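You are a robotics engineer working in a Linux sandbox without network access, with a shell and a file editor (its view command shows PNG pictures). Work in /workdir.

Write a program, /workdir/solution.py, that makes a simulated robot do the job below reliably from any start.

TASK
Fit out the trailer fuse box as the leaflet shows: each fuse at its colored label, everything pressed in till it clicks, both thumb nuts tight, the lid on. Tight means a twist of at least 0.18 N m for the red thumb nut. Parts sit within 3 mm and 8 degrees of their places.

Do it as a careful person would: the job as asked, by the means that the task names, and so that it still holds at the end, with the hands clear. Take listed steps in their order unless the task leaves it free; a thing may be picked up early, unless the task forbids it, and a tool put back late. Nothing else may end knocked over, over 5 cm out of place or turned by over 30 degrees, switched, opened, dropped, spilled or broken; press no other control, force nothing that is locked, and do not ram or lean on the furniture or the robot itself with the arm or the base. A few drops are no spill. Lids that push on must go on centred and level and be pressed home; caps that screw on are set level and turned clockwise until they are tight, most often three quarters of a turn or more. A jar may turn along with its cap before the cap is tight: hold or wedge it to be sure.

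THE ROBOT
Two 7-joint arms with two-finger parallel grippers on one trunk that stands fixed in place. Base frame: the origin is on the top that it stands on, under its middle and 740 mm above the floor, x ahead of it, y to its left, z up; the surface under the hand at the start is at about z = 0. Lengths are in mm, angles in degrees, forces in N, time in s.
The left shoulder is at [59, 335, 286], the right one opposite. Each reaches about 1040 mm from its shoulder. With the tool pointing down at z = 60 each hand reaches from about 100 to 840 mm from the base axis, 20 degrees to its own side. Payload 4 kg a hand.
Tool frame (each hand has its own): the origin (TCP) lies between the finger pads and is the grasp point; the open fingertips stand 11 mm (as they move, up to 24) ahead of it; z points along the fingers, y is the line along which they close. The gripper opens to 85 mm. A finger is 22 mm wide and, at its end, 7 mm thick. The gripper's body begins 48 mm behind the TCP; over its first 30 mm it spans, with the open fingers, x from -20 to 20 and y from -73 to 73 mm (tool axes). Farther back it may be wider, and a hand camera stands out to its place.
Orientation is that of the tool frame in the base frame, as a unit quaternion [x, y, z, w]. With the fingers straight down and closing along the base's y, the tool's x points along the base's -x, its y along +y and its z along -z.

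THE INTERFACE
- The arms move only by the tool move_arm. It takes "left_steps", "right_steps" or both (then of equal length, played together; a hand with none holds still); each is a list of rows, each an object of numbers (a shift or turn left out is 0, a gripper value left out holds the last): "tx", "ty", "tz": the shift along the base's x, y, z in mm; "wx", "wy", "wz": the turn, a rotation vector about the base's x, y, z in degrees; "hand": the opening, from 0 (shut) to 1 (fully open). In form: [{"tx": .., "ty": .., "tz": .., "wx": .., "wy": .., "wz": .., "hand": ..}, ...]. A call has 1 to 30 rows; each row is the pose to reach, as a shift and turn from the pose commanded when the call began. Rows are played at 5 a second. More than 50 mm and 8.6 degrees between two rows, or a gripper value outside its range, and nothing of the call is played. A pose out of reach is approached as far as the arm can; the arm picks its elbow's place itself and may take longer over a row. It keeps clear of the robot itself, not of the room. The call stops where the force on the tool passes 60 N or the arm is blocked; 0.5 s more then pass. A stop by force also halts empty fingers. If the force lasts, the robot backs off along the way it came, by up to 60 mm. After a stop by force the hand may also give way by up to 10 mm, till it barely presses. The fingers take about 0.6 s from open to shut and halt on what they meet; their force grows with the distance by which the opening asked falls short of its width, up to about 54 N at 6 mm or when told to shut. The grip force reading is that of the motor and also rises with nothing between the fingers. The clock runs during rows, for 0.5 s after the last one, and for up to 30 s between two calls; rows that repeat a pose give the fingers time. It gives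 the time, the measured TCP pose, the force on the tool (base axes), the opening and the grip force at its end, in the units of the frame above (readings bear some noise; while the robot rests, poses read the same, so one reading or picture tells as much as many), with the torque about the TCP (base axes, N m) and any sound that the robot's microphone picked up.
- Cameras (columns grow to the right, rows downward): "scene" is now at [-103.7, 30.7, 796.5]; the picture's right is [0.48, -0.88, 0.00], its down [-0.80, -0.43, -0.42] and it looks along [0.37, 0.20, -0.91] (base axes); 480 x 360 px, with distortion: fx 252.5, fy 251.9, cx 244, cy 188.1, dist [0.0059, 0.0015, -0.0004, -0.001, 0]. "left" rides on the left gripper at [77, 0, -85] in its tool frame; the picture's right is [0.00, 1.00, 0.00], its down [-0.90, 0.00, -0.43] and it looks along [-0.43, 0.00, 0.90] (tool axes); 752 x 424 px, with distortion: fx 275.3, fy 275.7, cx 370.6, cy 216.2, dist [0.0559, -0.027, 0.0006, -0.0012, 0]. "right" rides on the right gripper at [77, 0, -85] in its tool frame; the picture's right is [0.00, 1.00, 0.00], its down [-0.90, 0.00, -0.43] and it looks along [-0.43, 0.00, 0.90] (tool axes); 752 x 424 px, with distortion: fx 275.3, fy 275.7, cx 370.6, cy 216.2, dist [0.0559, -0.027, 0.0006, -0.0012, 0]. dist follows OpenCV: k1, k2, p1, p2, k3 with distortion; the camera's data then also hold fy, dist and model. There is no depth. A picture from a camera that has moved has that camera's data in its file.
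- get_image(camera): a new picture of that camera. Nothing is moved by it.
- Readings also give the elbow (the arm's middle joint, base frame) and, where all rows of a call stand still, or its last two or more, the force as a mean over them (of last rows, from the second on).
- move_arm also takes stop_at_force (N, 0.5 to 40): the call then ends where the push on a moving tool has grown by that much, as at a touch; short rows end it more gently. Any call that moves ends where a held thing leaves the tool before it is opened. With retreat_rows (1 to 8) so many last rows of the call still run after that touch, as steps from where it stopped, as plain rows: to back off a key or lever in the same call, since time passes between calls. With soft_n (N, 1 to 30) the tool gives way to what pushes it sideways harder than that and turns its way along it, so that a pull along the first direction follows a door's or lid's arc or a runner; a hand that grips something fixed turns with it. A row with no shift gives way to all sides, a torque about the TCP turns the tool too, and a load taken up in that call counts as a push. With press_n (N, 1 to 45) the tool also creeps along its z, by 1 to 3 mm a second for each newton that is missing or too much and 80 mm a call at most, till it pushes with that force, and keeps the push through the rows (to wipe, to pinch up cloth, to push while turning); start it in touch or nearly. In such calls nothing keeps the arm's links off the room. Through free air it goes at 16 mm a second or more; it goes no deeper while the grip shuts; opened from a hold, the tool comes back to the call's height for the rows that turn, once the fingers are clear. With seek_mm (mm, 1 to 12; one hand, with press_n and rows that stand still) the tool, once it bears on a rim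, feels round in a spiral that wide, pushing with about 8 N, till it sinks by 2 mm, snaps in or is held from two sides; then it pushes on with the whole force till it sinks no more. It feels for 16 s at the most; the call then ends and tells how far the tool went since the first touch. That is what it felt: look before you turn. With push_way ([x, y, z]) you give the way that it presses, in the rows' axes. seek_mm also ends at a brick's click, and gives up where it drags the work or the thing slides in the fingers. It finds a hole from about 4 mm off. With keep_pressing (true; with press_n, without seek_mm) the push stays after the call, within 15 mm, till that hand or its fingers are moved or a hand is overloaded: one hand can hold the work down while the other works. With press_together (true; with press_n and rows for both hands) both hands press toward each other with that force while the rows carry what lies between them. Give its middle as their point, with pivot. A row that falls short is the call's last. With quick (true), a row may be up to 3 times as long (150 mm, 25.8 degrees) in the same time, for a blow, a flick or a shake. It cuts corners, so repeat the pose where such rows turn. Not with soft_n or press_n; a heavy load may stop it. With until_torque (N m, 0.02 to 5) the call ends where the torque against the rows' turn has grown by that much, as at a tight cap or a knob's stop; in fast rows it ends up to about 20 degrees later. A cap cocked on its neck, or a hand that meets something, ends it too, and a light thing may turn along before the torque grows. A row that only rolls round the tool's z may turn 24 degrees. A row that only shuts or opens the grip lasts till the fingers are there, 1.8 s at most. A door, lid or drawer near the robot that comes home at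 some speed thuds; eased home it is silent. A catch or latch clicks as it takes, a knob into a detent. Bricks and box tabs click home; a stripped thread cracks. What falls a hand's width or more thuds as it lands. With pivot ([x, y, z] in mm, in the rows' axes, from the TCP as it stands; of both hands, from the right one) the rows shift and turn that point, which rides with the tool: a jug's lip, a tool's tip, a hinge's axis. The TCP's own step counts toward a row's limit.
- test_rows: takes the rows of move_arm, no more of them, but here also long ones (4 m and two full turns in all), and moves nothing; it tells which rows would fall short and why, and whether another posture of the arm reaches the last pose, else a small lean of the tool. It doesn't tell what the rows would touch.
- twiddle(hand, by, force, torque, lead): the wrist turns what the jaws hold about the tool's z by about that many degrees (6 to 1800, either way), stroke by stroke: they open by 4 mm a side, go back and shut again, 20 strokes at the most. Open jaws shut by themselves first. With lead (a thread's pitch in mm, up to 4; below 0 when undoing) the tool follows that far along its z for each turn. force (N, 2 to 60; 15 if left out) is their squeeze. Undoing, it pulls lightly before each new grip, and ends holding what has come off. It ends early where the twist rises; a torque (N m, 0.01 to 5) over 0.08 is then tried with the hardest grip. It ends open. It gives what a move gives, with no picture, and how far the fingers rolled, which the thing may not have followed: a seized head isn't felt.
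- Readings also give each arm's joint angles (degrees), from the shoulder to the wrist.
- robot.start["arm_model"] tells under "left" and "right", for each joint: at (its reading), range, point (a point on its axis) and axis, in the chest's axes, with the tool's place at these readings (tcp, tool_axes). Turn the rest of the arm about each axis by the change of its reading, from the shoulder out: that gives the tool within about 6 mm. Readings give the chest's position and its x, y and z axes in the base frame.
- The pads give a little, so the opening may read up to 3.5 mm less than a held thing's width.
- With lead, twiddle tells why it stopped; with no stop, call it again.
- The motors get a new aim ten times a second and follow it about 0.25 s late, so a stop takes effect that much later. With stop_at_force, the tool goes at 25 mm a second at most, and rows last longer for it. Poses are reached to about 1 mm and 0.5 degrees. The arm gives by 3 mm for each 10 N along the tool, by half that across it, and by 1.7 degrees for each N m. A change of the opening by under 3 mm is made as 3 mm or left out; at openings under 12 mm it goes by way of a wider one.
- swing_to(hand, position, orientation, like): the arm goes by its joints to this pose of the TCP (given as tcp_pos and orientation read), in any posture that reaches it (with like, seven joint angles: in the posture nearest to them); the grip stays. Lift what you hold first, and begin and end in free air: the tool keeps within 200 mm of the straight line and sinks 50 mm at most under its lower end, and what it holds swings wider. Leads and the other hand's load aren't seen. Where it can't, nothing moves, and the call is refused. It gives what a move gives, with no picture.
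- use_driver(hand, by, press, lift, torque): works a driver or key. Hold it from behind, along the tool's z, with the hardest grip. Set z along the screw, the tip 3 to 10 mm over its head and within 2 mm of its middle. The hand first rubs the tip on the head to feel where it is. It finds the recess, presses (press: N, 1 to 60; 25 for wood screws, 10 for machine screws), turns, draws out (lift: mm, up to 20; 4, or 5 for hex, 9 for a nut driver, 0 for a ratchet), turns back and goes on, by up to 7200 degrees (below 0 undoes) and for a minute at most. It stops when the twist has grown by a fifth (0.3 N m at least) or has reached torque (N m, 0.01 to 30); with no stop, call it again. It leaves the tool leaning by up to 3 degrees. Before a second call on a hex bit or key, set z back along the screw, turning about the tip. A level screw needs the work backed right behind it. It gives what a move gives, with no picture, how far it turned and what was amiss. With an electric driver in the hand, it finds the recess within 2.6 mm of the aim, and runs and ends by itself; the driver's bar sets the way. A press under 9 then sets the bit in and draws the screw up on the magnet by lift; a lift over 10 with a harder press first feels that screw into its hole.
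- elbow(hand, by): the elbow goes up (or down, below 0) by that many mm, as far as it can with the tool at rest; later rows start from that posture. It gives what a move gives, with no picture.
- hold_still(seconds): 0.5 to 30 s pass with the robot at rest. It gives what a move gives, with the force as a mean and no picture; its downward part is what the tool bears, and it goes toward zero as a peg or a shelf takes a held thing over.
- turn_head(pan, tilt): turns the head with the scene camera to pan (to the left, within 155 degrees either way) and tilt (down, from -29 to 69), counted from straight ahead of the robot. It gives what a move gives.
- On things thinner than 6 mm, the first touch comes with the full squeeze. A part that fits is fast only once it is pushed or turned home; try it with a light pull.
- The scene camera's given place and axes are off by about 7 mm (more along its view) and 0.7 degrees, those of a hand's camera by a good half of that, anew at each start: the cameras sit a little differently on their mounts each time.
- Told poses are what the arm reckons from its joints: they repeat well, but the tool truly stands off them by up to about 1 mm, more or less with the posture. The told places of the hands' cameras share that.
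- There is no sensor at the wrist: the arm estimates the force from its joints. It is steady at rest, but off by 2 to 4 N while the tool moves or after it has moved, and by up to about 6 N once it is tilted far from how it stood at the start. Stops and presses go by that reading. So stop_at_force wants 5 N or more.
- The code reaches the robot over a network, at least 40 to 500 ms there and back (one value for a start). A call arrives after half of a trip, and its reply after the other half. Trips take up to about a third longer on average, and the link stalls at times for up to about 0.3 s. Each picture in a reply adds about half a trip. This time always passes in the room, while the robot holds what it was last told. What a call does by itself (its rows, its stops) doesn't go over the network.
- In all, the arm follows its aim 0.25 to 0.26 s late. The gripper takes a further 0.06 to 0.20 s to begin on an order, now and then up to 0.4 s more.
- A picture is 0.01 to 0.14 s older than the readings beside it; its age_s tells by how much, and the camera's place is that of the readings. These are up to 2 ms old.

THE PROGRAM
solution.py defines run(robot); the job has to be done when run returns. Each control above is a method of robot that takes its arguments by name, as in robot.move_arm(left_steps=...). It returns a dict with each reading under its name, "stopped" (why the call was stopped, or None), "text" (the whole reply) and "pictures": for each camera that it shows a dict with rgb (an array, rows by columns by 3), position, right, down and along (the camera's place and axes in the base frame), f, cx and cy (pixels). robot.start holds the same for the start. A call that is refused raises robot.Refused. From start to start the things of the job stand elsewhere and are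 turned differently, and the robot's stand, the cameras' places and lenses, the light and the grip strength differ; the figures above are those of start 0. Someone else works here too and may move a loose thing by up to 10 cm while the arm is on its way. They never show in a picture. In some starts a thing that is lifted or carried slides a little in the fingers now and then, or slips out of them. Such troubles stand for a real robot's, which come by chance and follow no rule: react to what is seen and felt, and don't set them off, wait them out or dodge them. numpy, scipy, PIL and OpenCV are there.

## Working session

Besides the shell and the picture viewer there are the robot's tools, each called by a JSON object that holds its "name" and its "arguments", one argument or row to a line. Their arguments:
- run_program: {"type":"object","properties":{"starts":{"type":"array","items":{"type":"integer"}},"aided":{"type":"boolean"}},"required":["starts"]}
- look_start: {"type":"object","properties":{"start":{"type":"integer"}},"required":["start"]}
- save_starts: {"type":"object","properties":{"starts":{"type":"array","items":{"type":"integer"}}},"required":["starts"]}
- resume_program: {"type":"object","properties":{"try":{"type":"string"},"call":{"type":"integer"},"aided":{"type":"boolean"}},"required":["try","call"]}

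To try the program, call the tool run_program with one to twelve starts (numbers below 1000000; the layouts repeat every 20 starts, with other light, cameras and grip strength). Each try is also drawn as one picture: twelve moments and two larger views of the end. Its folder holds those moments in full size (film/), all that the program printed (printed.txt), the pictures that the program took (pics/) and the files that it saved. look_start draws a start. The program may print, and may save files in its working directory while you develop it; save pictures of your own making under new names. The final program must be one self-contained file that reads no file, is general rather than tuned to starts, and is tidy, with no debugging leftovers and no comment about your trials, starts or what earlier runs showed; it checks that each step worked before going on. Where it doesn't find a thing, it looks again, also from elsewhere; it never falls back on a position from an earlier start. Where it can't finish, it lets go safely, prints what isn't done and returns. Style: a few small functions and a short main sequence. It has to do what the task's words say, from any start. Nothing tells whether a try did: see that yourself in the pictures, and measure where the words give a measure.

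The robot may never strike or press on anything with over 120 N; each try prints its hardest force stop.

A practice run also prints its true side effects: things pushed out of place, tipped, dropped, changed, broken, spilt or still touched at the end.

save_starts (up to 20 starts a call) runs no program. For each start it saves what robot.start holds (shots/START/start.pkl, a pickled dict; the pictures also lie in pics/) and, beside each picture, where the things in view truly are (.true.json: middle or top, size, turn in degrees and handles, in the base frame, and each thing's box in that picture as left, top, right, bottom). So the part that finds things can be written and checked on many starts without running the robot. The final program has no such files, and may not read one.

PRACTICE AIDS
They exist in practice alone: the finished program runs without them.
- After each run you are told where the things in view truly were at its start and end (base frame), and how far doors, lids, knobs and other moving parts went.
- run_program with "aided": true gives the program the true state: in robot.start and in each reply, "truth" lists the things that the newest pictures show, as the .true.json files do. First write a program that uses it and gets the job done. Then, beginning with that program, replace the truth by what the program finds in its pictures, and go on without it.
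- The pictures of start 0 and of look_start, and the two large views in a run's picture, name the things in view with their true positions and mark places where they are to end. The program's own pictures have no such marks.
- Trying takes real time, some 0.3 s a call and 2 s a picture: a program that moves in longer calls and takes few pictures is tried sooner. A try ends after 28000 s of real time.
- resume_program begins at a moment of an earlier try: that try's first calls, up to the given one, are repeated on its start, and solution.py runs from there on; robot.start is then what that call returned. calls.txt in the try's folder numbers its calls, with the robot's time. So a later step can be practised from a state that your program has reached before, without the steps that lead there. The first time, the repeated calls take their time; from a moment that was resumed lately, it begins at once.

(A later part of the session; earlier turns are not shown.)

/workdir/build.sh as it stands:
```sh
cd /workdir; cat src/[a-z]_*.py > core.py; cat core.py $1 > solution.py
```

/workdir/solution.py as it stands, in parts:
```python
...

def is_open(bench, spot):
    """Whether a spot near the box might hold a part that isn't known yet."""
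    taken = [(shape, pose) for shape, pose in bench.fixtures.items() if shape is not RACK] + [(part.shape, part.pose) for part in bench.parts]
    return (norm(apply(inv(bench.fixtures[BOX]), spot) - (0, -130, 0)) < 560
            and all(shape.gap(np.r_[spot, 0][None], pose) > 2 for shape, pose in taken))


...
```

{"name": "run_program", "arguments": {
  "starts": [31,51,71,91],
  "aided": true
}}

```text
start 31: the program ran to its end; ended at 706 s after 343 calls; force stops 0; side effects: none; picture: runs/047_start31/film.png
truly, at the start (base frame, mm): main fuse middle [307.0, -10.0, 29.0], turned 0.0 degrees; green blade fuse middle [360.0, -116.0, 27.0], turned -90.0 degrees; yellow blade fuse middle [605.0, 2.0, 5.0], turned 42.0 degrees; circuit breaker middle [405.0, -162.0, 32.0], turned -90.0 degrees; orange blade fuse middle [360.0, 22.0, 27.0], turned -90.0 degrees; blue blade fuse middle [405.0, -24.0, 27.0], turned -90.0 degrees; red blade fuse middle [360.0, -24.0, 27.0], turned -90.0 degrees; orange blade fuse middle [396.0, 91.0, 9.0], turned 89.0 degrees; yellow blade fuse middle [360.0, -70.0, 27.0], turned -90.0 degrees; green blade fuse middle [405.0, -116.0, 27.0], turned -90.0 degrees; circuit breaker middle [360.0, -162.0, 32.0], turned -90.0 degrees; plug-in relay middle [290.0, 145.0, 19.0], turned 90.0 degrees; turn signal flasher middle [339.0, -239.0, 14.0], turned 173.0 degrees; plug-in relay middle [452.0, 213.0, 14.0], turned -156.0 degrees; plug-in relay middle [462.0, -219.0, 14.0], turned -51.0 degrees; red thumb nut middle [307.0, -100.0, 32.0], turned -90.0 degrees
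truly, at the end (base frame, mm): main fuse middle [307.0, -10.0, 29.0], turned 0.0 degrees; green blade fuse middle [360.0, -116.0, 27.0], turned -90.0 degrees; yellow blade fuse middle [605.0, 2.0, 5.0], turned 42.0 degrees; circuit breaker middle [405.0, -162.0, 32.0], turned -90.0 degrees; orange blade fuse middle [360.0, 22.0, 27.0], turned -90.0 degrees; blue blade fuse middle [405.0, -24.0, 27.0], turned -90.0 degrees; red blade fuse middle [360.0, -24.0, 27.0], turned -90.0 degrees; orange blade fuse middle [396.0, 91.0, 9.0], turned 89.0 degrees; yellow blade fuse middle [360.0, -70.0, 27.0], turned -90.0 degrees; green blade fuse middle [405.0, -116.0, 27.0], turned -90.0 degrees; circuit breaker middle [360.0, -162.0, 32.0], turned -90.0 degrees; plug-in relay middle [396.0, 244.0, 43.0], turned -90.0 degrees; turn signal flasher middle [396.0, 296.0, 45.0], turned -89.0 degrees; plug-in relay middle [395.0, 349.0, 43.0], turned -90.0 degrees; plug-in relay middle [396.0, 192.0, 44.0], turned -90.0 degrees; red thumb nut middle [307.0, -100.0, 32.0], turned -90.0 degrees

start 51: the program ran to its end; ended at 847 s after 340 calls; force stops 0; side effects: none; picture: runs/047_start51/film.png
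truly, at the start (base frame, mm): main fuse middle [307.0, -10.0, 29.0], turned 0.0 degrees; green blade fuse middle [360.0, -116.0, 27.0], turned -90.0 degrees; yellow blade fuse middle [605.0, 2.0, 5.0], turned 42.0 degrees; circuit breaker middle [405.0, -162.0, 32.0], turned -90.0 degrees; orange blade fuse middle [360.0, 22.0, 27.0], turned -90.0 degrees; blue blade fuse middle [405.0, -24.0, 27.0], turned -90.0 degrees; red blade fuse middle [360.0, -24.0, 27.0], turned -90.0 degrees; orange blade fuse middle [396.0, 91.0, 9.0], turned 89.0 degrees; yellow blade fuse middle [360.0, -70.0, 27.0], turned -90.0 degrees; green blade fuse middle [405.0, -116.0, 27.0], turned -90.0 degrees; circuit breaker middle [360.0, -162.0, 32.0], turned -90.0 degrees; plug-in relay middle [290.0, 145.0, 19.0], turned 90.0 degrees; turn signal flasher middle [339.0, -239.0, 14.0], turned 173.0 degrees; plug-in relay middle [452.0, 213.0, 14.0], turned -156.0 degrees; plug-in relay middle [462.0, -219.0, 14.0], turned -51.0 degrees; red thumb nut middle [307.0, -100.0, 32.0], turned -90.0 degrees
truly, at the end (base frame, mm): main fuse middle [307.0, -10.0, 29.0], turned 0.0 degrees; green blade fuse middle [360.0, -116.0, 27.0], turned -90.0 degrees; yellow blade fuse middle [605.0, 2.0, 5.0], turned 42.0 degrees; circuit breaker middle [405.0, -162.0, 32.0], turned -90.0 degrees; orange blade fuse middle [360.0, 22.0, 27.0], turned -90.0 degrees; blue blade fuse middle [405.0, -24.0, 27.0], turned -90.0 degrees; red blade fuse middle [360.0, -24.0, 27.0], turned -90.0 degrees; orange blade fuse middle [396.0, 91.0, 9.0], turned 89.0 degrees; yellow blade fuse middle [360.0, -70.0, 27.0], turned -90.0 degrees; green blade fuse middle [405.0, -116.0, 27.0], turned -90.0 degrees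; circuit breaker middle [360.0, -162.0, 32.0], turned -90.0 degrees; plug-in relay middle [396.0, 245.0, 43.0], turned -90.0 degrees; turn signal flasher middle [396.0, 296.0, 45.0], turned -90.0 degrees; plug-in relay middle [396.0, 348.0, 43.0], turned -90.0 degrees; plug-in relay middle [396.0, 192.0, 43.0], turned -90.0 degrees; red thumb nut middle [307.0, -100.0, 32.0], turned -90.0 degrees

start 71: the program ran to its end; ended at 1198 s after 634 calls; force stops 0; side effects: none; picture: runs/047_start71/film.png
truly, at the start (base frame, mm): main fuse middle [307.0, -10.0, 29.0], turned 0.0 degrees; green blade fuse middle [360.0, -116.0, 27.0], turned -90.0 degrees; yellow blade fuse middle [605.0, 2.0, 5.0], turned 42.0 degrees; circuit breaker middle [405.0, -162.0, 32.0], turned -90.0 degrees; orange blade fuse middle [360.0, 22.0, 27.0], turned -90.0 degrees; blue blade fuse middle [405.0, -24.0, 27.0], turned -90.0 degrees; red blade fuse middle [360.0, -24.0, 27.0], turned -90.0 degrees; orange blade fuse middle [396.0, 91.0, 9.0], turned 89.0 degrees; yellow blade fuse middle [360.0, -70.0, 27.0], turned -90.0 degrees; green blade fuse middle [405.0, -116.0, 27.0], turned -90.0 degrees; circuit breaker middle [360.0, -162.0, 32.0], turned -90.0 degrees; plug-in relay middle [290.0, 145.0, 19.0], turned 90.0 degrees; turn signal flasher middle [339.0, -239.0, 14.0], turned 173.0 degrees; plug-in relay middle [452.0, 213.0, 14.0], turned -156.0 degrees; plug-in relay middle [462.0, -219.0, 14.0], turned -51.0 degrees; red thumb nut middle [307.0, -100.0, 32.0], turned -90.0 degrees
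truly, at the end (base frame, mm): main fuse middle [307.0, -10.0, 29.0], turned 0.0 degrees; green blade fuse middle [360.0, -116.0, 27.0], turned -90.0 degrees; yellow blade fuse middle [605.0, 2.0, 5.0], turned 42.0 degrees; circuit breaker middle [405.0, -162.0, 32.0], turned -90.0 degrees; orange blade fuse middle [360.0, 22.0, 27.0], turned -90.0 degrees; blue blade fuse middle [405.0, -24.0, 27.0], turned -90.0 degrees; red blade fuse middle [360.0, -24.0, 27.0], turned -90.0 degrees; orange blade fuse middle [396.0, 91.0, 9.0], turned 89.0 degrees; yellow blade fuse middle [360.0, -70.0, 27.0], turned -90.0 degrees; green blade fuse middle [405.0, -116.0, 27.0], turned -90.0 degrees; circuit breaker middle [360.0, -162.0, 32.0], turned -90.0 degrees; plug-in relay middle [396.0, 244.0, 43.0], turned -90.0 degrees; turn signal flasher middle [396.0, 296.0, 45.0], turned -89.0 degrees; plug-in relay middle [395.0, 349.0, 43.0], turned -90.0 degrees; plug-in relay middle [395.0, 193.0, 43.0], turned -90.0 degrees; red thumb nut middle [307.0, -100.0, 32.0], turned -90.0 degrees
relay at (47, -78): it isn't where it should be
relay at (47, -78): it doesn't click

start 91: the program ran to its end; ended at 879 s after 385 calls; force stops 0; side effects: none; picture: runs/047_start91/film.png
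truly, at the start (base frame, mm): main fuse middle [307.0, -10.0, 29.0], turned 0.0 degrees; green blade fuse middle [360.0, -116.0, 27.0], turned -90.0 degrees; yellow blade fuse middle [605.0, 2.0, 5.0], turned 42.0 degrees; circuit breaker middle [405.0, -162.0, 32.0], turned -90.0 degrees; orange blade fuse middle [360.0, 22.0, 27.0], turned -90.0 degrees; blue blade fuse middle [405.0, -24.0, 27.0], turned -90.0 degrees; red blade fuse middle [360.0, -24.0, 27.0], turned -90.0 degrees; orange blade fuse middle [396.0, 91.0, 9.0], turned 89.0 degrees; yellow blade fuse middle [360.0, -70.0, 27.0], turned -90.0 degrees; green blade fuse middle [405.0, -116.0, 27.0], turned -90.0 degrees; circuit breaker middle [360.0, -162.0, 32.0], turned -90.0 degrees; plug-in relay middle [290.0, 145.0, 19.0], turned 90.0 degrees; turn signal flasher middle [339.0, -239.0, 14.0], turned 173.0 degrees; plug-in relay middle [452.0, 213.0, 14.0], turned -156.0 degrees; plug-in relay middle [462.0, -219.0, 14.0], turned -51.0 degrees; red thumb nut middle [307.0, -100.0, 32.0], turned -90.0 degrees
truly, at the end (base frame, mm): main fuse middle [307.0, -10.0, 29.0], turned 0.0 degrees; green blade fuse middle [360.0, -116.0, 27.0], turned -90.0 degrees; yellow blade fuse middle [605.0, 2.0, 5.0], turned 42.0 degrees; circuit breaker middle [405.0, -162.0, 32.0], turned -90.0 degrees; orange blade fuse middle [360.0, 22.0, 27.0], turned -90.0 degrees; blue blade fuse middle [405.0, -24.0, 27.0], turned -90.0 degrees; red blade fuse middle [360.0, -24.0, 27.0], turned -90.0 degrees; orange blade fuse middle [396.0, 91.0, 9.0], turned 89.0 degrees; yellow blade fuse middle [360.0, -70.0, 27.0], turned -90.0 degrees; green blade fuse middle [405.0, -116.0, 27.0], turned -90.0 degrees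; circuit breaker middle [360.0, -162.0, 32.0], turned -90.0 degrees; plug-in relay middle [396.0, 348.0, 43.0], turned -90.0 degrees; turn signal flasher middle [396.0, 296.0, 45.0], turned -91.0 degrees; plug-in relay middle [396.0, 192.0, 43.0], turned -90.0 degrees; plug-in relay middle [396.0, 244.0, 43.0], turned -90.0 degrees; red thumb nut middle [307.0, -100.0, 32.0], turned -90.0 degrees
relay at (47, 78): stopped (left hand): the held thing left the tool; the commanded pose is now the measured one
```

```bash
cd /workdir; ./ev 047; for f in runs/047*/log.txt; do echo == $f; grep -B1 "< measure ('relay'" $f | grep -v "^--" | sed 's/  */ /g' | cut -c1-110 | paste - - | cut -c20-170; done
```

```text
== 047_start31 END call 343 clock 706.0 cpu 104
== 047_start51 END call 340 clock 847.0 cpu 105
== 047_start71 END call 634 clock 1198.2 cpu 121
3 relay ! pick it isn't where it should be
3 relay err [0. -0. 0.9] true y-90.0 t0 #365 n25 False [1.7 -0.1 5.1] F [3. 2.1 53.2] 
3 relay #381 n14 False [0.2 0.1 5.7] F [-0.5 0.5 22.6] 
3 relay #398 n15 False [0.3 -0.2 5.2] F [-0.6 0.2 22.5] 
3 relay #416 n16 False [0.5 -0.6 4.7] F [-0.3 -1.4 24.6] 
3 relay #433 n15 False [0.8 -0.1 5.5] F [3.1 -0.1 22.7] 
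3 relay #450 n15 False [0.7 -0.5 5.4] F [2.2 -2.4 22.4] 
3 relay #466 n14 False [-1.3 -0.3 5.4] F [-3. -0.3 23.2] 
3 relay #484 n16 False [-1.2 -0.2 4.9] F [-3.2 -1.3 23. ] 
3 relay #511 n25 False [0.5 -1. 4.3] F [-1. -3. 54.3] 
3 relay > push_home 
3 relay #543 n24 False [0.1 0.4 5.4] F [-1.9 1.5 52.7] 
== 047_start91 END call 385 clock 879.2 cpu 135
0 relay ! set_down stopped (left hand): the held thing left the tool
== runs/047_start31/log.txt
y', '0.48', '(447.4,209.1,14.0 y-52 t90)')	 < measure ('relay', True, 'est [452 215 14] y-52 t90 | err [0.4 2. 0. ] true y-156.0 t90')
y', '0.47', '(185.4,7.2,14.0 y-151 t90)')	 < measure ('relay', True, 'est [190 1 14] y-151 t90 | err [1.4 0.3 0. ] true y105.0 t90')
y', '0.34', '(283.5,145.3,19.6 y101 t88)')	 < measure ('relay', True, 'est [291 145 18] y101 t88 | err [ 1.1 -0.1 -0.5] true y90.0 t90')
y', '0.48', '(197.7,10.8,14.0 y5 t90)')	 < measure ('relay', True, 'est [197 3 14] y5 t90 | err [-0.1 1.1 0. ] true y-73.0 t90')
y', '0.47', '(468.2,-222.8,14.0 y55 t90)')	 < measure ('relay', True, 'est [ 461 -220 14] y55 t90 | err [-0.8 -0.7 0. ] true y-51.0 t90')
== runs/047_start51/log.txt
y', '0.50', '(447.4,207.2,14.0 y-51 t90)')	 < measure ('relay', True, 'est [452 213 14] y-51 t90 | err [0.2 0.1 0. ] true y-156.0 t90')
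y', '0.48', '(186.3,6.0,14.0 y-151 t90)')	 < measure ('relay', True, 'est [191 0 14] y-151 t90 | err [1.2 0.2 0. ] true y105.0 t90')
y', '0.35', '(282.9,145.0,20.5 y99 t88)')	 < measure ('relay', True, 'est [290 145 19] y99 t88 | err [ 0.5 -0.2 0.3] true y90.0 t90')
y', '0.52', '(205.8,7.6,14.0 y0 t90)')	 < measure ('relay', True, 'est [204 0 14] y0 t90 | err [0.3 0.1 0. ] true y-77.0 t90')
y', '0.44', '(468.3,-222.8,14.0 y55 t90)')	 < measure ('relay', True, 'est [ 461 -220 14] y55 t90 | err [-0.7 -0.7 0. ] true y-51.0 t90')
== runs/047_start71/log.txt
y', '0.48', '(446.2,207.5,14.0 y-52 t90)')	 < measure ('relay', True, 'est [451 213 14] y-52 t90 | err [-0.8 0.3 0. ] true y-156.0 t90')
y', '0.47', '(184.9,7.2,14.0 y-151 t90)')	 < measure ('relay', True, 'est [190 1 14] y-151 t90 | err [-0.2 1.4 0. ] true y106.0 t90')
y', '0.32', '(281.7,145.4,20.6 y94 t89)')	 < measure ('relay', True, 'est [289 145 19] y94 t89 | err [-0.8 0.2 0.2] true y90.0 t90')
y', '0.50', '(198.0,9.5,14.0 y4 t90)')	 < measure ('relay', True, 'est [197 2 14] y4 t90 | err [-1. 0.9 0. ] true y-74.0 t90')
y', '0.38', '(468.2,-223.1,14.0 y55 t90)')	 < measure ('relay', True, 'est [ 461 -220 14] y55 t90 | err [-0.8 -1. 0. ] true y-51.0 t90')
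y', '0.07', '(455.7,-202.9,18.1 y133 t94)')	 < measure ('relay', False, 'est [ 461 -220 14] y55 t90 | err [48.2 45. 0. ] true y-50.0 t90')
y', '0.47', '(419.6,-268.3,14.0 y55 t90)')	 < measure ('relay', True, 'est [ 413 -265 14] y55 t90 | err [-0.4 -0.2 0. ] true y-50.0 t90')
y', '0.65', '(190.2,-2.9,14.0 y-43 t90)')	 < measure ('relay', True, 'est [190 -10 16] y-43 t90 | err [-0.1 0.6 0.5] true y177.0 t90')
== runs/047_start91/log.txt
y', '0.49', '(446.9,208.1,14.0 y-52 t90)')	 < measure ('relay', True, 'est [452 214 14] y-52 t90 | err [-0.1 0.9 0. ] true y-156.0 t90')
y', '0.33', '(282.8,145.4,20.4 y102 t88)')	 < measure ('relay', True, 'est [290 145 19] y102 t88 | err [0.3 0.1 0.2] true y90.0 t90')
y', '0.50', '(203.7,8.6,14.0 y2 t90)')	 < measure ('relay', True, 'est [202 1 14] y2 t90 | err [-0.6 1.1 0. ] true y-79.0 t90')
y', '0.17', '(346.3,-225.5,16.8 y138 t94)')	 < measure ('relay', False, 'est [ 338 -203 28] y-89 t99 | err [-124.5 16.3 13.7] true y-51.0 t90')
y', '0.39', '(468.1,-222.4,14.0 y55 t90)')	 < measure ('relay', True, 'est [ 461 -219 14] y55 t90 | err [-1. -0.3 0. ] true y-51.0 t90')
y', '0.06', '(403.7,72.7,19.2 y-84 t92)')	 < measure ('relay', False, 'est [401 95 18] y88 t83 | err [ 4.6 -148.9 -25. ] true y-90.0 t0')
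y', '0.37', '(65.2,-28.4,16.6 y-45 t89)')	 < measure ('relay', True, 'est [ 59 -33 15] y-45 t89 | err [0.2 2. 0.2] true y-49.0 t90')
y', '0.16', '(63.3,-19.7,15.6 y13 t81)')	 < measure ('relay', False, 'est [64 -9 16] y11 t88 | err [ 5.3 26.4 0.7] true y-49.0 t90')
y', '0.51', '(208.2,2.1,14.0 y31 t90)')	 < measure ('relay', True, 'est [203 8 14] y31 t90 | err [0.1 0.7 0. ] true y-72.0 t90')
```

```bash
cd /workdir && W=170 ./lg 047_start71 3 3 | tail -32; grep "< place_box" runs/047*/log.txt | cut -c1-150; grep -h "< peek" runs/047_start{31,51,91}/log.txt | sed 's/  */ /g' | cut -c1-130
```

```text
STEP 3 relay at (47, -78) call 289 clock 663.8 cpu 100
 < measure ('relay', True, 'est [461 -220 14] y55 t90 | err [-0.8 -1. 0. ] true y-51.0 t90')
 < plan_pick ('right', 'hand over', (38.0), '(465.3,-222.9,29.0 y-35 t180)')
 ! confirm it isn't where it should be
 ! pick it isn't where it should be
 < measure ('relay', False, 'est [461 -220 14] y55 t90 | err [48.2 45. 0. ] true y-50.0 t90')
 < measure ('relay', True, 'est [413 -265 14] y55 t90 | err [-0.4 -0.2 0. ] true y-50.0 t90')
 < plan_pick ('right', 'hand over', (47.0), '(416.7,-268.1,29.0 y-35 t180)')
 < pick right hand over grip [-1.5 -15.1 2.7] est [413 -265 65] y55 t90 | err [-0.1 -0.2 -0.3] true y86.0 t90
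 < check_hold right hand over grip [-1.5 -15.1 2.7] est [411 14 143] y0 t45 | err [0.5 -0.2 0.6] true y-89.0 t45
 < peek left fit grip [0. 0. 35.3] est [394 193 57] y0 t0 | err [0. -0. 0.9] true y-90.0 t0 seat y-0
 < press #365 n25 False [1.7 -0.1 5.1] F [3. 2.1 53.2] 
 < press #381 n14 False [0.2 0.1 5.7] F [-0.5 0.5 22.6] 
 < press #398 n15 False [0.3 -0.2 5.2] F [-0.6 0.2 22.5] 
 < press #416 n16 False [0.5 -0.6 4.7] F [-0.3 -1.4 24.6] 
 < press #433 n15 False [0.8 -0.1 5.5] F [3.1 -0.1 22.7] 
 < press #450 n15 False [0.7 -0.5 5.4] F [2.2 -2.4 22.4] 
 < press #466 n14 False [-1.3 -0.3 5.4] F [-3. -0.3 23.2] 
 < press #484 n16 False [-1.2 -0.2 4.9] F [-3.2 -1.3 23. ] 
 < press #511 n25 False [0.5 -1. 4.3] F [-1. -3. 54.3] 
 > push_home 
 < press #543 n24 False [0.1 0.4 5.4] F [-1.9 1.5 52.7] 
 > set_down 
 < plan_pick ('left', 'hand over', (44.0), '(190.0,7.5,29.3 y-90 t180)')
 < measure ('relay', True, 'est [190 -10 16] y-43 t90 | err [-0.1 0.6 0.5] true y177.0 t90')
 < plan_pick ('left', 'hand over', (44.0), '(190.2,-2.9,29.3 y-93 t180)')
 < pick left hand over grip [-15.1 0. 0.1] est [190 -11 66] y88 t90 | err [-0.4 0.4 0.6] true y177.0 t90
 < check_hold left hand over grip [-15.1 0. 0.1] est [410 -15 145] y-90 t45 | err [-0.6 -0.7 0.3] true y-180.0 t45
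 < peek right fit grip [0. 0. 35.3] est [395 192 57] y-0 t0 | err [0.4 -0.3 0.3] true y-90.0 t0 seat y-0
 < press #630 n28 True [0.2 0.6 1. ] F [-2.7 -0.1 37.1] 
runs/047_start31/log.txt: < place_box ['(350.3,271.3,0.0 y0 t0)', '(349.8,270.1,0.0 y0 t0)']
runs/047_start51/log.txt: < place_box ['(350.2,270.1,0.0 y-0 t0)', '(349.7,270.1,0.0 y0 t0)']
runs/047_start71/log.txt: < place_box ['(348.9,270.8,0.0 y-0 t0)', '(350.1,270.0,0.0 y-0 t0)']
runs/047_start91/log.txt: < place_box ['(349.9,270.9,0.0 y-0 t0)', '(349.6,270.2,0.0 y-0 t0)']
 < peek left fit grip [ 0. 0. 35.3] est [395 349 58] y-0 t0 | err [-0.9 0.8 -0.5] true y-90.0 t1 seat y0
 < peek left fit grip [ 0. 0. 38.3] est [396 297 59] y0 t0 | err [-0.9 0.4 0.4] true y-89.0 t1 seat y0
 < peek right fit grip [ 0. 0. 35.3] est [395 244 57] y0 t0 | err [ 1.1 -0.1 -2. ] true y-90.0 t1 seat y0
 < peek left fit grip [ 0. 0. 35.3] est [395 194 58] y0 t0 | err [-0.6 0.6 1.6] true y-90.0 t0 seat y0
 < peek left fit grip [ 0. 0. 35.3] est [395 348 57] y-0 t0 | err [ 0.4 -0.4 -0. ] true y-90.0 t1 seat y-0
 < peek left fit grip [ 0. 0. 38.3] est [396 296 60] y0 t0 | err [-0.2 -0.2 0.6] true y-90.0 t2 seat y-0
 < peek right fit grip [ 0. 0. 35.3] est [395 244 57] y0 t0 | err [ 0.3 0.1 -0.9] true y-90.0 t0 seat y0
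 < peek left fit grip [ 0. 0. 35.3] est [396 192 58] y0 t0 | err [-0.3 0. 0.7] true y-90.0 t1 seat y-0
 < peek left fit grip [ 0. 0. 35.3] est [395 349 57] y0 t0 | err [ 0.2 -0.5 1.4] true y-90.0 t0 seat y-0
 < peek left fit grip [ 0. 0. 38.3] est [395 297 59] y0 t0 | err [ 0. -0.3 1.4] true y-90.0 t0 seat y-0
 < peek left fit grip [ 0. 0. 35.3] est [396 245 57] y0 t0 | err [-0.3 -0.4 0.4] true y-90.0 t0 seat y-0
 < peek right fit grip [ 0. 0. 35.3] est [395 192 57] y-0 t0 | err [ 0.2 -0.2 3. ] true y-90.0 t2 seat y-0
```

```bash
cd /workdir && sh build.sh "" && rm -rf old/src8 && cp -r src old/src8 && python - <<'E'
import ast,re,collections
s=open('solution.py').read(); t=ast.parse(s)
names=[n.name for n in ast.walk(t) if isinstance(n,(ast.FunctionDef,ast.ClassDef))]+[x.id for n in t.body if isinstance(n,ast.Assign) for tt in n.targets for x in ast.walk(tt) if isinstance(x,ast.Name)]+[(a.asname or a.name) for n in t.body if isinstance(n,(ast.Import,ast.ImportFrom)) for a in n.names]
w=collections.Counter(re.findall(r'\w+',s)); print('unused',[n for n in set(names) if w[n]<2]); print(len(s.split('\n')),max(map(len,s.split('\n'))), 'open(' in s.replace('is_open(',''))
E
```

```text
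unused ['__post_init__']
1510 150 False
```

{"name": "run_program", "arguments": {
  "starts": [200,201,202,203,204,205,206,207,208,209]
}}

```text
start 200: the program ran to its end; ended at 2026 s after 1008 calls; force stops 0; side effects: none; picture: runs/048_start200/film.png
truly, at the start (base frame, mm): main fuse middle [207.0, -10.0, 29.0], turned 0.0 degrees; green blade fuse middle [260.0, -116.0, 27.0], turned -90.0 degrees; yellow blade fuse middle [305.0, -70.0, 27.0], turned -90.0 degrees; circuit breaker middle [305.0, -162.0, 32.0], turned -90.0 degrees; orange blade fuse middle [347.0, 69.0, 5.0], turned 92.0 degrees; blue blade fuse middle [410.0, -9.0, 5.0], turned 178.0 degrees; red blade fuse middle [260.0, -24.0, 27.0], turned -90.0 degrees; orange blade fuse middle [305.0, 22.0, 27.0], turned -90.0 degrees; yellow blade fuse middle [260.0, -70.0, 27.0], turned -90.0 degrees; green blade fuse middle [305.0, -116.0, 27.0], turned -90.0 degrees; circuit breaker middle [260.0, -162.0, 32.0], turned -90.0 degrees; plug-in relay middle [385.0, -240.0, 14.0], turned -127.0 degrees; turn signal flasher middle [423.0, -130.0, 14.0], turned -4.0 degrees; plug-in relay middle [417.0, -69.0, 14.0], turned -15.0 degrees; plug-in relay middle [398.0, 166.0, 14.0], turned -31.0 degrees; red thumb nut middle [207.0, -100.0, 32.0], turned -90.0 degrees
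truly, at the end (base frame, mm): main fuse middle [251.0, 121.0, 36.0], turned -90.0 degrees; green blade fuse middle [244.0, 350.0, 40.0], turned -90.0 degrees; yellow blade fuse middle [203.0, 270.0, 40.0], turned -90.0 degrees; circuit breaker middle [203.0, 190.0, 45.0], turned -90.0 degrees; orange blade fuse middle [203.0, 310.0, 40.0], turned 90.0 degrees; blue blade fuse middle [244.0, 190.0, 40.0], turned 90.0 degrees; red blade fuse middle [203.0, 350.0, 40.0], turned -90.0 degrees; orange blade fuse middle [244.0, 230.0, 40.0], turned -90.0 degrees; yellow blade fuse middle [244.0, 310.0, 40.0], turned -90.0 degrees; green blade fuse middle [203.0, 230.0, 40.0], turned -90.0 degrees; circuit breaker middle [244.0, 270.0, 45.0], turned -90.0 degrees; plug-in relay middle [296.0, 244.0, 43.0], turned -90.0 degrees; turn signal flasher middle [296.0, 296.0, 45.0], turned -90.0 degrees; plug-in relay middle [296.0, 348.0, 44.0], turned -90.0 degrees; plug-in relay middle [296.0, 192.0, 43.0], turned -90.0 degrees; red thumb nut middle [281.0, 120.0, 41.0], turned -115.0 degrees
The fuse box is fitted out.

start 201: the program ran to its end; ended at 2002 s after 1030 calls; force stops 0; side effects: none; picture: runs/048_start201/film.png
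truly, at the start (base frame, mm): main fuse middle [207.0, -10.0, 29.0], turned 0.0 degrees; green blade fuse middle [260.0, -116.0, 27.0], turned -90.0 degrees; yellow blade fuse middle [305.0, -70.0, 27.0], turned -90.0 degrees; circuit breaker middle [305.0, -162.0, 32.0], turned -90.0 degrees; orange blade fuse middle [251.0, 117.0, 9.0], turned 0.0 degrees; blue blade fuse middle [305.0, -24.0, 27.0], turned -90.0 degrees; red blade fuse middle [260.0, -24.0, 27.0], turned -90.0 degrees; orange blade fuse middle [392.0, 140.0, 5.0], turned 152.0 degrees; yellow blade fuse middle [260.0, -70.0, 27.0], turned -90.0 degrees; green blade fuse middle [305.0, -116.0, 27.0], turned -90.0 degrees; circuit breaker middle [260.0, -162.0, 32.0], turned -90.0 degrees; plug-in relay middle [320.0, -239.0, 14.0], turned 127.0 degrees; turn signal flasher middle [151.0, -184.0, 14.0], turned -76.0 degrees; plug-in relay middle [129.0, 74.0, 14.0], turned -33.0 degrees; plug-in relay middle [302.0, 87.0, 18.0], turned 87.0 degrees; red thumb nut middle [207.0, -100.0, 32.0], turned -90.0 degrees
truly, at the end (base frame, mm): main fuse middle [251.0, 121.0, 36.0], turned -90.0 degrees; green blade fuse middle [244.0, 350.0, 40.0], turned -90.0 degrees; yellow blade fuse middle [203.0, 270.0, 40.0], turned -90.0 degrees; circuit breaker middle [203.0, 190.0, 45.0], turned -90.0 degrees; blue blade fuse middle [244.0, 190.0, 40.0], turned -90.0 degrees; red blade fuse middle [203.0, 350.0, 40.0], turned -90.0 degrees; orange blade fuse middle [203.0, 310.0, 40.0], turned 90.0 degrees; yellow blade fuse middle [244.0, 310.0, 40.0], turned -90.0 degrees; green blade fuse middle [203.0, 230.0, 40.0], turned -90.0 degrees; circuit breaker middle [244.0, 270.0, 45.0], turned -90.0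 degrees; plug-in relay middle [296.0, 192.0, 43.0], turned -90.0 degrees; turn signal flasher middle [296.0, 296.0, 45.0], turned -89.0 degrees; plug-in relay middle [296.0, 349.0, 43.0], turned -90.0 degrees; plug-in relay middle [296.0, 244.0, 43.0], turned -90.0 degrees; red thumb nut middle [281.0, 120.0, 41.0], turned -129.0 degrees; red thumb nut middle [219.0, 120.0, 41.0], turned 96.0 degrees
The fuse box is fitted out.

start 202: the program ran to its end; ended at 2056 s after 1043 calls; force stops 0; side effects: none; picture: runs/048_start202/film.png
truly, at the start (base frame, mm): main fuse middle [307.0, -10.0, 29.0], turned 0.0 degrees; green blade fuse middle [360.0, -116.0, 27.0], turned -90.0 degrees; yellow blade fuse middle [405.0, -70.0, 27.0], turned -90.0 degrees; circuit breaker middle [405.0, -162.0, 32.0], turned -90.0 degrees; orange blade fuse middle [360.0, 22.0, 27.0], turned -90.0 degrees; blue blade fuse middle [614.0, -24.0, 5.0], turned 122.0 degrees; red blade fuse middle [360.0, -24.0, 27.0], turned -90.0 degrees; orange blade fuse middle [485.0, 188.0, 5.0], turned -98.0 degrees; yellow blade fuse middle [360.0, -70.0, 27.0], turned -90.0 degrees; green blade fuse middle [405.0, -116.0, 27.0], turned -90.0 degrees; circuit breaker middle [360.0, -162.0, 32.0], turned -90.0 degrees; plug-in relay middle [543.0, 3.0, 14.0], turned 127.0 degrees; turn signal flasher middle [251.0, -86.0, 14.0], turned -69.0 degrees; plug-in relay middle [356.0, 97.0, 18.0], turned 88.0 degrees; plug-in relay middle [340.0, -222.0, 14.0], turned -52.0 degrees; red thumb nut middle [307.0, -100.0, 32.0], turned -90.0 degrees
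truly, at the end (base frame, mm): main fuse middle [350.0, 120.0, 36.0], turned 90.0 degrees; green blade fuse middle [344.0, 350.0, 40.0], turned -90.0 degrees; yellow blade fuse middle [303.0, 270.0, 40.0], turned 90.0 degrees; circuit breaker middle [303.0, 190.0, 45.0], turned -90.0 degrees; orange blade fuse middle [344.0, 230.0, 40.0], turned -90.0 degrees; blue blade fuse middle [344.0, 190.0, 40.0], turned 90.0 degrees; red blade fuse middle [303.0, 350.0, 40.0], turned 90.0 degrees; orange blade fuse middle [303.0, 310.0, 40.0], turned 90.0 degrees; yellow blade fuse middle [344.0, 310.0, 40.0], turned -90.0 degrees; green blade fuse middle [303.0, 230.0, 40.0], turned 90.0 degrees; circuit breaker middle [344.0, 270.0, 45.0], turned -90.0 degrees; plug-in relay middle [396.0, 244.0, 43.0], turned -90.0 degrees; turn signal flasher middle [396.0, 296.0, 45.0], turned -91.0 degrees; plug-in relay middle [396.0, 348.0, 43.0], turned -90.0 degrees; plug-in relay middle [396.0, 192.0, 43.0], turned -90.0 degrees; red thumb nut middle [381.0, 120.0, 41.0], turned -121.0 degrees
flasher at (47, 26): it isn't where it should be
relay at (47, -78): stopped (right hand): the held thing left the tool; the commanded pose is now the measured one
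The fuse box is fitted out.

start 203: the program ran to its end; ended at 3700 s after 1670 calls; force stops 0; side effects: none; picture: runs/048_start203/film.png
truly, at the start (base frame, mm): main fuse middle [307.0, -10.0, 29.0], turned 0.0 degrees; green blade fuse middle [360.0, -116.0, 27.0], turned -90.0 degrees; yellow blade fuse middle [405.0, -70.0, 27.0], turned -90.0 degrees; circuit breaker middle [405.0, -162.0, 32.0], turned -90.0 degrees; orange blade fuse middle [389.0, 77.0, 7.0], turned 43.0 degrees; blue blade fuse middle [462.0, -45.0, 20.0], turned 90.0 degrees; red blade fuse middle [360.0, -24.0, 27.0], turned -90.0 degrees; orange blade fuse middle [487.0, 141.0, 5.0], turned 67.0 degrees; yellow blade fuse middle [360.0, -70.0, 27.0], turned -90.0 degrees; green blade fuse middle [640.0, -43.0, 5.0], turned 15.0 degrees; circuit breaker middle [360.0, -162.0, 32.0], turned -90.0 degrees; plug-in relay middle [254.0, -66.0, 14.0], turned 66.0 degrees; turn signal flasher middle [214.0, 47.0, 14.0], turned 115.0 degrees; plug-in relay middle [397.0, -243.0, 14.0], turned -29.0 degrees; plug-in relay middle [303.0, 89.0, 18.0], turned -93.0 degrees; red thumb nut middle [307.0, -100.0, 32.0], turned -90.0 degrees
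truly, at the end (base frame, mm): main fuse middle [350.0, 119.0, 36.0], turned 90.0 degrees; green blade fuse middle [344.0, 350.0, 40.0], turned -90.0 degrees; yellow blade fuse middle [303.0, 270.0, 40.0], turned -90.0 degrees; circuit breaker middle [303.0, 190.0, 45.0], turned -90.0 degrees; orange blade fuse middle [344.0, 230.0, 40.0], turned 90.0 degrees; blue blade fuse middle [344.0, 190.0, 41.0], turned 90.0 degrees; red blade fuse middle [303.0, 350.0, 40.0], turned -90.0 degrees; yellow blade fuse middle [344.0, 310.0, 40.0], turned -90.0 degrees; green blade fuse middle [303.0, 230.0, 40.0], turned 90.0 degrees; circuit breaker middle [344.0, 270.0, 45.0], turned -90.0 degrees; plug-in relay middle [395.0, 244.0, 43.0], turned -90.0 degrees; turn signal flasher middle [396.0, 296.0, 45.0], turned -89.0 degrees; plug-in relay middle [396.0, 348.0, 43.0], turned -90.0 degrees; plug-in relay middle [396.0, 192.0, 43.0], turned -90.0 degrees; red thumb nut middle [381.0, 120.0, 41.0], turned -110.0 degrees; red thumb nut middle [319.0, 120.0, 41.0], turned -115.0 degrees
blue at (-6, -80): it doesn't click
blue at (-6, -80): no blue is to be found
blue at (-6, -80): it isn't where it should be
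The fuse box is fitted out.

start 204: the program ran to its end; ended at 1854 s after 985 calls; force stops 0; side effects: none; picture: runs/048_start204/film.png
truly, at the start (base frame, mm): main fuse middle [206.0, -21.0, 29.0], turned -2.0 degrees; green blade fuse middle [255.0, -129.0, 27.0], turned -92.0 degrees; yellow blade fuse middle [301.0, -85.0, 27.0], turned -92.0 degrees; circuit breaker middle [298.0, -177.0, 32.0], turned -92.0 degrees; orange blade fuse middle [260.0, 9.0, 27.0], turned -92.0 degrees; blue blade fuse middle [303.0, -39.0, 27.0], turned -92.0 degrees; red blade fuse middle [258.0, -37.0, 27.0], turned -92.0 degrees; orange blade fuse middle [250.0, 87.0, 9.0], turned -58.0 degrees; yellow blade fuse middle [256.0, -83.0, 27.0], turned -92.0 degrees; green blade fuse middle [299.0, -131.0, 27.0], turned -92.0 degrees; circuit breaker middle [253.0, -175.0, 32.0], turned -92.0 degrees; plug-in relay middle [437.0, -171.0, 14.0], turned 174.0 degrees; turn signal flasher middle [338.0, 69.0, 14.0], turned 180.0 degrees; plug-in relay middle [118.0, 51.0, 14.0], turned 119.0 degrees; plug-in relay middle [126.0, 101.0, 14.0], turned 75.0 degrees; red thumb nut middle [202.0, -111.0, 32.0], turned -92.0 degrees
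truly, at the end (base frame, mm): main fuse middle [249.0, 120.0, 36.0], turned -90.0 degrees; green blade fuse middle [244.0, 350.0, 40.0], turned -90.0 degrees; yellow blade fuse middle [203.0, 270.0, 40.0], turned -90.0 degrees; circuit breaker middle [203.0, 190.0, 45.0], turned -90.0 degrees; orange blade fuse middle [244.0, 230.0, 40.0], turned -90.0 degrees; red blade fuse middle [203.0, 350.0, 40.0], turned -90.0 degrees; orange blade fuse middle [203.0, 310.0, 40.0], turned 90.0 degrees; yellow blade fuse middle [244.0, 310.0, 40.0], turned -90.0 degrees; green blade fuse middle [203.0, 230.0, 40.0], turned -90.0 degrees; circuit breaker middle [244.0, 270.0, 45.0], turned -90.0 degrees; plug-in relay middle [296.0, 192.0, 43.0], turned -90.0 degrees; turn signal flasher middle [296.0, 296.0, 45.0], turned -89.0 degrees; plug-in relay middle [295.0, 244.0, 43.0], turned -90.0 degrees; plug-in relay middle [295.0, 348.0, 43.0], turned -90.0 degrees; red thumb nut middle [281.0, 120.0, 41.0], turned -28.0 degrees; red thumb nut middle [219.0, 120.0, 41.0], turned 8.0 degrees
lid: it isn't where it should be
The fuse box is fitted out.

start 205: the program ran to its end; ended at 2650 s after 1220 calls; force stops 0; side effects: none; picture: runs/048_start205/film.png
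truly, at the start (base frame, mm): main fuse middle [307.0, -60.0, 29.0], turned 0.0 degrees; green blade fuse middle [360.0, -166.0, 27.0], turned -90.0 degrees; yellow blade fuse middle [405.0, -120.0, 27.0], turned -90.0 degrees; circuit breaker middle [405.0, -212.0, 32.0], turned -90.0 degrees; orange blade fuse middle [364.0, 92.0, 12.0], turned -74.0 degrees; blue blade fuse middle [463.0, -27.0, 21.0], turned 97.0 degrees; red blade fuse middle [360.0, -74.0, 27.0], turned -90.0 degrees; orange blade fuse middle [434.0, 45.0, 9.0], turned -163.0 degrees; yellow blade fuse middle [360.0, -120.0, 27.0], turned -90.0 degrees; green blade fuse middle [610.0, -139.0, 5.0], turned 154.0 degrees; circuit breaker middle [360.0, -212.0, 32.0], turned -90.0 degrees; plug-in relay middle [443.0, -276.0, 14.0], turned 22.0 degrees; turn signal flasher middle [237.0, -155.0, 14.0], turned 62.0 degrees; plug-in relay middle [467.0, 215.0, 14.0], turned -61.0 degrees; plug-in relay middle [444.0, 126.0, 17.0], turned 0.0 degrees; red thumb nut middle [307.0, -150.0, 32.0], turned -90.0 degrees
truly, at the end (base frame, mm): main fuse middle [349.0, 70.0, 36.0], turned -89.0 degrees; green blade fuse middle [344.0, 300.0, 40.0], turned -90.0 degrees; yellow blade fuse middle [303.0, 220.0, 40.0], turned -90.0 degrees; circuit breaker middle [303.0, 140.0, 45.0], turned -90.0 degrees; orange blade fuse middle [303.0, 260.0, 40.0], turned 90.0 degrees; blue blade fuse middle [344.0, 140.0, 40.0], turned 90.0 degrees; red blade fuse middle [303.0, 300.0, 40.0], turned -90.0 degrees; orange blade fuse middle [344.0, 180.0, 40.0], turned 90.0 degrees; yellow blade fuse middle [344.0, 260.0, 40.0], turned -90.0 degrees; green blade fuse middle [303.0, 180.0, 40.0], turned 90.0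 degrees; circuit breaker middle [344.0, 220.0, 45.0], turned -90.0 degrees; plug-in relay middle [396.0, 142.0, 43.0], turned -90.0 degrees; turn signal flasher middle [396.0, 246.0, 45.0], turned -90.0 degrees; plug-in relay middle [395.0, 194.0, 43.0], turned -90.0 degrees; plug-in relay middle [396.0, 298.0, 43.0], turned -90.0 degrees; red thumb nut middle [381.0, 70.0, 41.0], turned -127.0 degrees
flasher at (47, 26): stopped in row 2 (left hand): the held thing left the tool; the commanded pose is now the measured one
flasher at (47, 26): the arm fell short
flasher at (47, 26): there is no free way for the arm
flasher at (47, 26): stopped (left hand): the held thing left the tool; the commanded pose is now the measured one
flasher at (47, 26): the arm fell short
flasher at (47, 26): there is no free way for the arm
The fuse box is fitted out.

start 206: the program ran to its end; ended at 2323 s after 1160 calls; force stops 0; side effects: none; picture: runs/048_start206/film.png
truly, at the start (base frame, mm): main fuse middle [307.0, -10.0, 29.0], turned 0.0 degrees; green blade fuse middle [360.0, -116.0, 27.0], turned -90.0 degrees; yellow blade fuse middle [405.0, -70.0, 27.0], turned -90.0 degrees; circuit breaker middle [405.0, -162.0, 32.0], turned -90.0 degrees; orange blade fuse middle [367.0, 70.0, 5.0], turned -2.0 degrees; blue blade fuse middle [582.0, 21.0, 5.0], turned -52.0 degrees; red blade fuse middle [360.0, -24.0, 27.0], turned -90.0 degrees; orange blade fuse middle [489.0, 82.0, 5.0], turned -26.0 degrees; yellow blade fuse middle [360.0, -70.0, 27.0], turned -90.0 degrees; green blade fuse middle [405.0, -116.0, 27.0], turned -90.0 degrees; circuit breaker middle [360.0, -162.0, 32.0], turned -90.0 degrees; plug-in relay middle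 [240.0, 71.0, 14.0], turned 56.0 degrees; turn signal flasher middle [549.0, -62.0, 14.0], turned 145.0 degrees; plug-in relay middle [469.0, 265.0, 14.0], turned -177.0 degrees; plug-in relay middle [382.0, -242.0, 14.0], turned 89.0 degrees; red thumb nut middle [307.0, -100.0, 32.0], turned -90.0 degrees
truly, at the end (base frame, mm): main fuse middle [350.0, 121.0, 36.0], turned -90.0 degrees; green blade fuse middle [344.0, 350.0, 40.0], turned -90.0 degrees; yellow blade fuse middle [303.0, 270.0, 40.0], turned -90.0 degrees; circuit breaker middle [303.0, 190.0, 45.0], turned -90.0 degrees; orange blade fuse middle [303.0, 310.0, 40.0], turned -90.0 degrees; blue blade fuse middle [344.0, 190.0, 40.0], turned 90.0 degrees; red blade fuse middle [303.0, 350.0, 40.0], turned -90.0 degrees; orange blade fuse middle [344.0, 231.0, 40.0], turned 90.0 degrees; yellow blade fuse middle [344.0, 311.0, 40.0], turned 90.0 degrees; green blade fuse middle [303.0, 230.0, 40.0], turned -90.0 degrees; circuit breaker middle [344.0, 270.0, 45.0], turned -90.0 degrees; plug-in relay middle [396.0, 348.0, 43.0], turned -90.0 degrees; turn signal flasher middle [396.0, 296.0, 45.0], turned -91.0 degrees; plug-in relay middle [396.0, 192.0, 43.0], turned -90.0 degrees; plug-in relay middle [396.0, 244.0, 43.0], turned -90.0 degrees; red thumb nut middle [381.0, 120.0, 41.0], turned -113.0 degrees
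flasher at (47, 26): it doesn't click
The fuse box is fitted out.

start 207: the program ran to its end; ended at 2387 s after 1043 calls; force stops 0; side effects: none; picture: runs/048_start207/film.png
truly, at the start (base frame, mm): main fuse middle [307.0, -10.0, 29.0], turned 0.0 degrees; green blade fuse middle [360.0, -116.0, 27.0], turned -90.0 degrees; yellow blade fuse middle [405.0, -70.0, 27.0], turned -90.0 degrees; circuit breaker middle [405.0, -162.0, 32.0], turned -90.0 degrees; orange blade fuse middle [392.0, 79.0, 7.0], turned -93.0 degrees; blue blade fuse middle [405.0, -24.0, 27.0], turned -90.0 degrees; red blade fuse middle [360.0, -24.0, 27.0], turned -90.0 degrees; orange blade fuse middle [488.0, 80.0, 5.0], turned -107.0 degrees; yellow blade fuse middle [360.0, -70.0, 27.0], turned -90.0 degrees; green blade fuse middle [405.0, -116.0, 27.0], turned -90.0 degrees; circuit breaker middle [360.0, -162.0, 32.0], turned -90.0 degrees; plug-in relay middle [311.0, -216.0, 14.0], turned 13.0 degrees; turn signal flasher middle [541.0, -92.0, 14.0], turned -12.0 degrees; plug-in relay middle [351.0, 140.0, 18.0], turned -51.0 degrees; plug-in relay middle [247.0, -82.0, 14.0], turned 6.0 degrees; red thumb nut middle [307.0, -100.0, 32.0], turned -90.0 degrees
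truly, at the end (base frame, mm): main fuse middle [350.0, 121.0, 36.0], turned -90.0 degrees; green blade fuse middle [344.0, 350.0, 40.0], turned 90.0 degrees; yellow blade fuse middle [303.0, 270.0, 40.0], turned -90.0 degrees; circuit breaker middle [303.0, 190.0, 45.0], turned -90.0 degrees; orange blade fuse middle [303.0, 310.0, 40.0], turned 90.0 degrees; blue blade fuse middle [344.0, 190.0, 40.0], turned -90.0 degrees; red blade fuse middle [303.0, 350.0, 40.0], turned -90.0 degrees; orange blade fuse middle [344.0, 230.0, 40.0], turned 90.0 degrees; yellow blade fuse middle [344.0, 310.0, 40.0], turned -90.0 degrees; green blade fuse middle [303.0, 230.0, 40.0], turned -90.0 degrees; circuit breaker middle [344.0, 270.0, 45.0], turned -90.0 degrees; plug-in relay middle [396.0, 348.0, 43.0], turned -90.0 degrees; turn signal flasher middle [396.0, 296.0, 45.0], turned -90.0 degrees; plug-in relay middle [396.0, 192.0, 43.0], turned -90.0 degrees; plug-in relay middle [396.0, 245.0, 43.0], turned -90.0 degrees; red thumb nut middle [381.0, 120.0, 41.0], turned -110.0 degrees
relay at (47, -78): it isn't where it should be
The fuse box is fitted out.

start 208: the program ran to its end; ended at 2330 s after 1132 calls; force stops 0; side effects: none; picture: runs/048_start208/film.png
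truly, at the start (base frame, mm): main fuse middle [212.0, -395.0, 29.0], turned 17.0 degrees; green blade fuse middle [293.0, -480.0, 27.0], turned -73.0 degrees; yellow blade fuse middle [370.0, -393.0, 19.0], turned -73.0 degrees; circuit breaker middle [350.0, -511.0, 32.0], turned -73.0 degrees; orange blade fuse middle [341.0, -235.0, 5.0], turned 88.0 degrees; blue blade fuse middle [523.0, -358.0, 5.0], turned 132.0 degrees; red blade fuse middle [267.0, -392.0, 27.0], turned -73.0 degrees; orange blade fuse middle [500.0, -225.0, 5.0], turned 64.0 degrees; yellow blade fuse middle [280.0, -436.0, 27.0], turned -73.0 degrees; green blade fuse middle [337.0, -467.0, 27.0], turned -73.0 degrees; circuit breaker middle [307.0, -524.0, 32.0], turned -73.0 degrees; plug-in relay middle [448.0, -448.0, 14.0], turned -148.0 degrees; turn signal flasher middle [422.0, -571.0, 15.0], turned -117.0 degrees; plug-in relay middle [468.0, -217.0, 14.0], turned -34.0 degrees; plug-in relay middle [452.0, -82.0, 14.0], turned -153.0 degrees; red thumb nut middle [238.0, -481.0, 32.0], turned -73.0 degrees
truly, at the end (base frame, mm): main fuse middle [350.0, -180.0, 36.0], turned 90.0 degrees; green blade fuse middle [344.0, 50.0, 40.0], turned 90.0 degrees; yellow blade fuse middle [303.0, -30.0, 40.0], turned 90.0 degrees; circuit breaker middle [303.0, -110.0, 45.0], turned 90.0 degrees; orange blade fuse middle [303.0, 10.0, 40.0], turned 90.0 degrees; blue blade fuse middle [344.0, -110.0, 40.0], turned 90.0 degrees; red blade fuse middle [303.0, 50.0, 40.0], turned -90.0 degrees; orange blade fuse middle [344.0, -69.0, 40.0], turned 90.0 degrees; yellow blade fuse middle [344.0, 10.0, 40.0], turned 90.0 degrees; green blade fuse middle [303.0, -69.0, 40.0], turned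 90.0 degrees; circuit breaker middle [344.0, -30.0, 45.0], turned 90.0 degrees; plug-in relay middle [396.0, 48.0, 43.0], turned -90.0 degrees; turn signal flasher middle [396.0, -4.0, 45.0], turned -89.0 degrees; plug-in relay middle [396.0, -108.0, 43.0], turned -90.0 degrees; plug-in relay middle [396.0, -56.0, 43.0], turned -90.0 degrees; red thumb nut middle [319.0, -180.0, 41.0], turned 49.0 degrees
main fuse: the fingers didn't get hold of it
The fuse box is fitted out.

start 209: the program ran to its end; ended at 2810 s after 1465 calls; force stops 0; side effects: none; picture: runs/048_start209/film.png
truly, at the start (base frame, mm): main fuse middle [307.0, -410.0, 29.0], turned 0.0 degrees; green blade fuse middle [360.0, -516.0, 27.0], turned -90.0 degrees; yellow blade fuse middle [405.0, -470.0, 27.0], turned -90.0 degrees; circuit breaker middle [405.0, -562.0, 32.0], turned -90.0 degrees; orange blade fuse middle [360.0, -378.0, 27.0], turned -90.0 degrees; blue blade fuse middle [538.0, -392.0, 5.0], turned 174.0 degrees; red blade fuse middle [360.0, -424.0, 27.0], turned -90.0 degrees; orange blade fuse middle [410.0, -328.0, 6.0], turned -144.0 degrees; yellow blade fuse middle [360.0, -470.0, 27.0], turned -90.0 degrees; green blade fuse middle [459.0, -492.0, 19.0], turned 90.0 degrees; circuit breaker middle [360.0, -562.0, 32.0], turned -90.0 degrees; plug-in relay middle [246.0, -598.0, 14.0], turned 146.0 degrees; turn signal flasher middle [212.0, -432.0, 14.0], turned 7.0 degrees; plug-in relay middle [230.0, -157.0, 14.0], turned -109.0 degrees; plug-in relay middle [317.0, -658.0, 14.0], turned -139.0 degrees; red thumb nut middle [307.0, -500.0, 32.0], turned -90.0 degrees
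truly, at the end (base frame, mm): main fuse middle [351.0, -280.0, 36.0], turned -90.0 degrees; green blade fuse middle [344.0, -50.0, 40.0], turned 90.0 degrees; yellow blade fuse middle [303.0, -130.0, 40.0], turned 90.0 degrees; circuit breaker middle [303.0, -210.0, 45.0], turned 90.0 degrees; orange blade fuse middle [344.0, -170.0, 40.0], turned -90.0 degrees; blue blade fuse middle [344.0, -210.0, 40.0], turned 90.0 degrees; red blade fuse middle [303.0, -50.0, 40.0], turned -90.0 degrees; orange blade fuse middle [303.0, -90.0, 40.0], turned 90.0 degrees; yellow blade fuse middle [344.0, -90.0, 40.0], turned 90.0 degrees; green blade fuse middle [303.0, -170.0, 40.0], turned -90.0 degrees; circuit breaker middle [344.0, -130.0, 45.0], turned 90.0 degrees; plug-in relay middle [396.0, -208.0, 44.0], turned -90.0 degrees; turn signal flasher middle [396.0, -104.0, 45.0], turned -90.0 degrees; plug-in relay middle [396.0, -156.0, 43.0], turned -90.0 degrees; plug-in relay middle [396.0, -52.0, 43.0], turned -90.0 degrees; red thumb nut middle [381.0, -280.0, 41.0], turned -68.0 degrees
flasher at (47, 26): it doesn't click
flasher at (47, 26): it doesn't click
The fuse box is fitted out.
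```

```bash
cd /workdir && cmp core.py solution.py && ls runs/048_start203 runs/048_start203/film && ls runs/048_start203/pics | tail -5 && tail -4 runs/048_start203/calls.txt | cut -c1-250
```

```text
runs/048_start203:
calls.txt
film
film.png
pics
printed.txt
solution.py

runs/048_start203/film:
00_0s.png
01_63s.png
02_174s.png
03_312s.png
04_500s.png
05_957s.png
06_1180s.png
07_1635s.png
08_2034s.png
09_2505s.png
10_3416s.png
11_3700s.png
990_left.png
993_left.json
993_left.png
996_left.json
996_left.png
1665 3687.6 s move_arm
1666 3688.8 s move_arm
1667 3698.0 s swing_to
1668 3699.7 s move_arm
```

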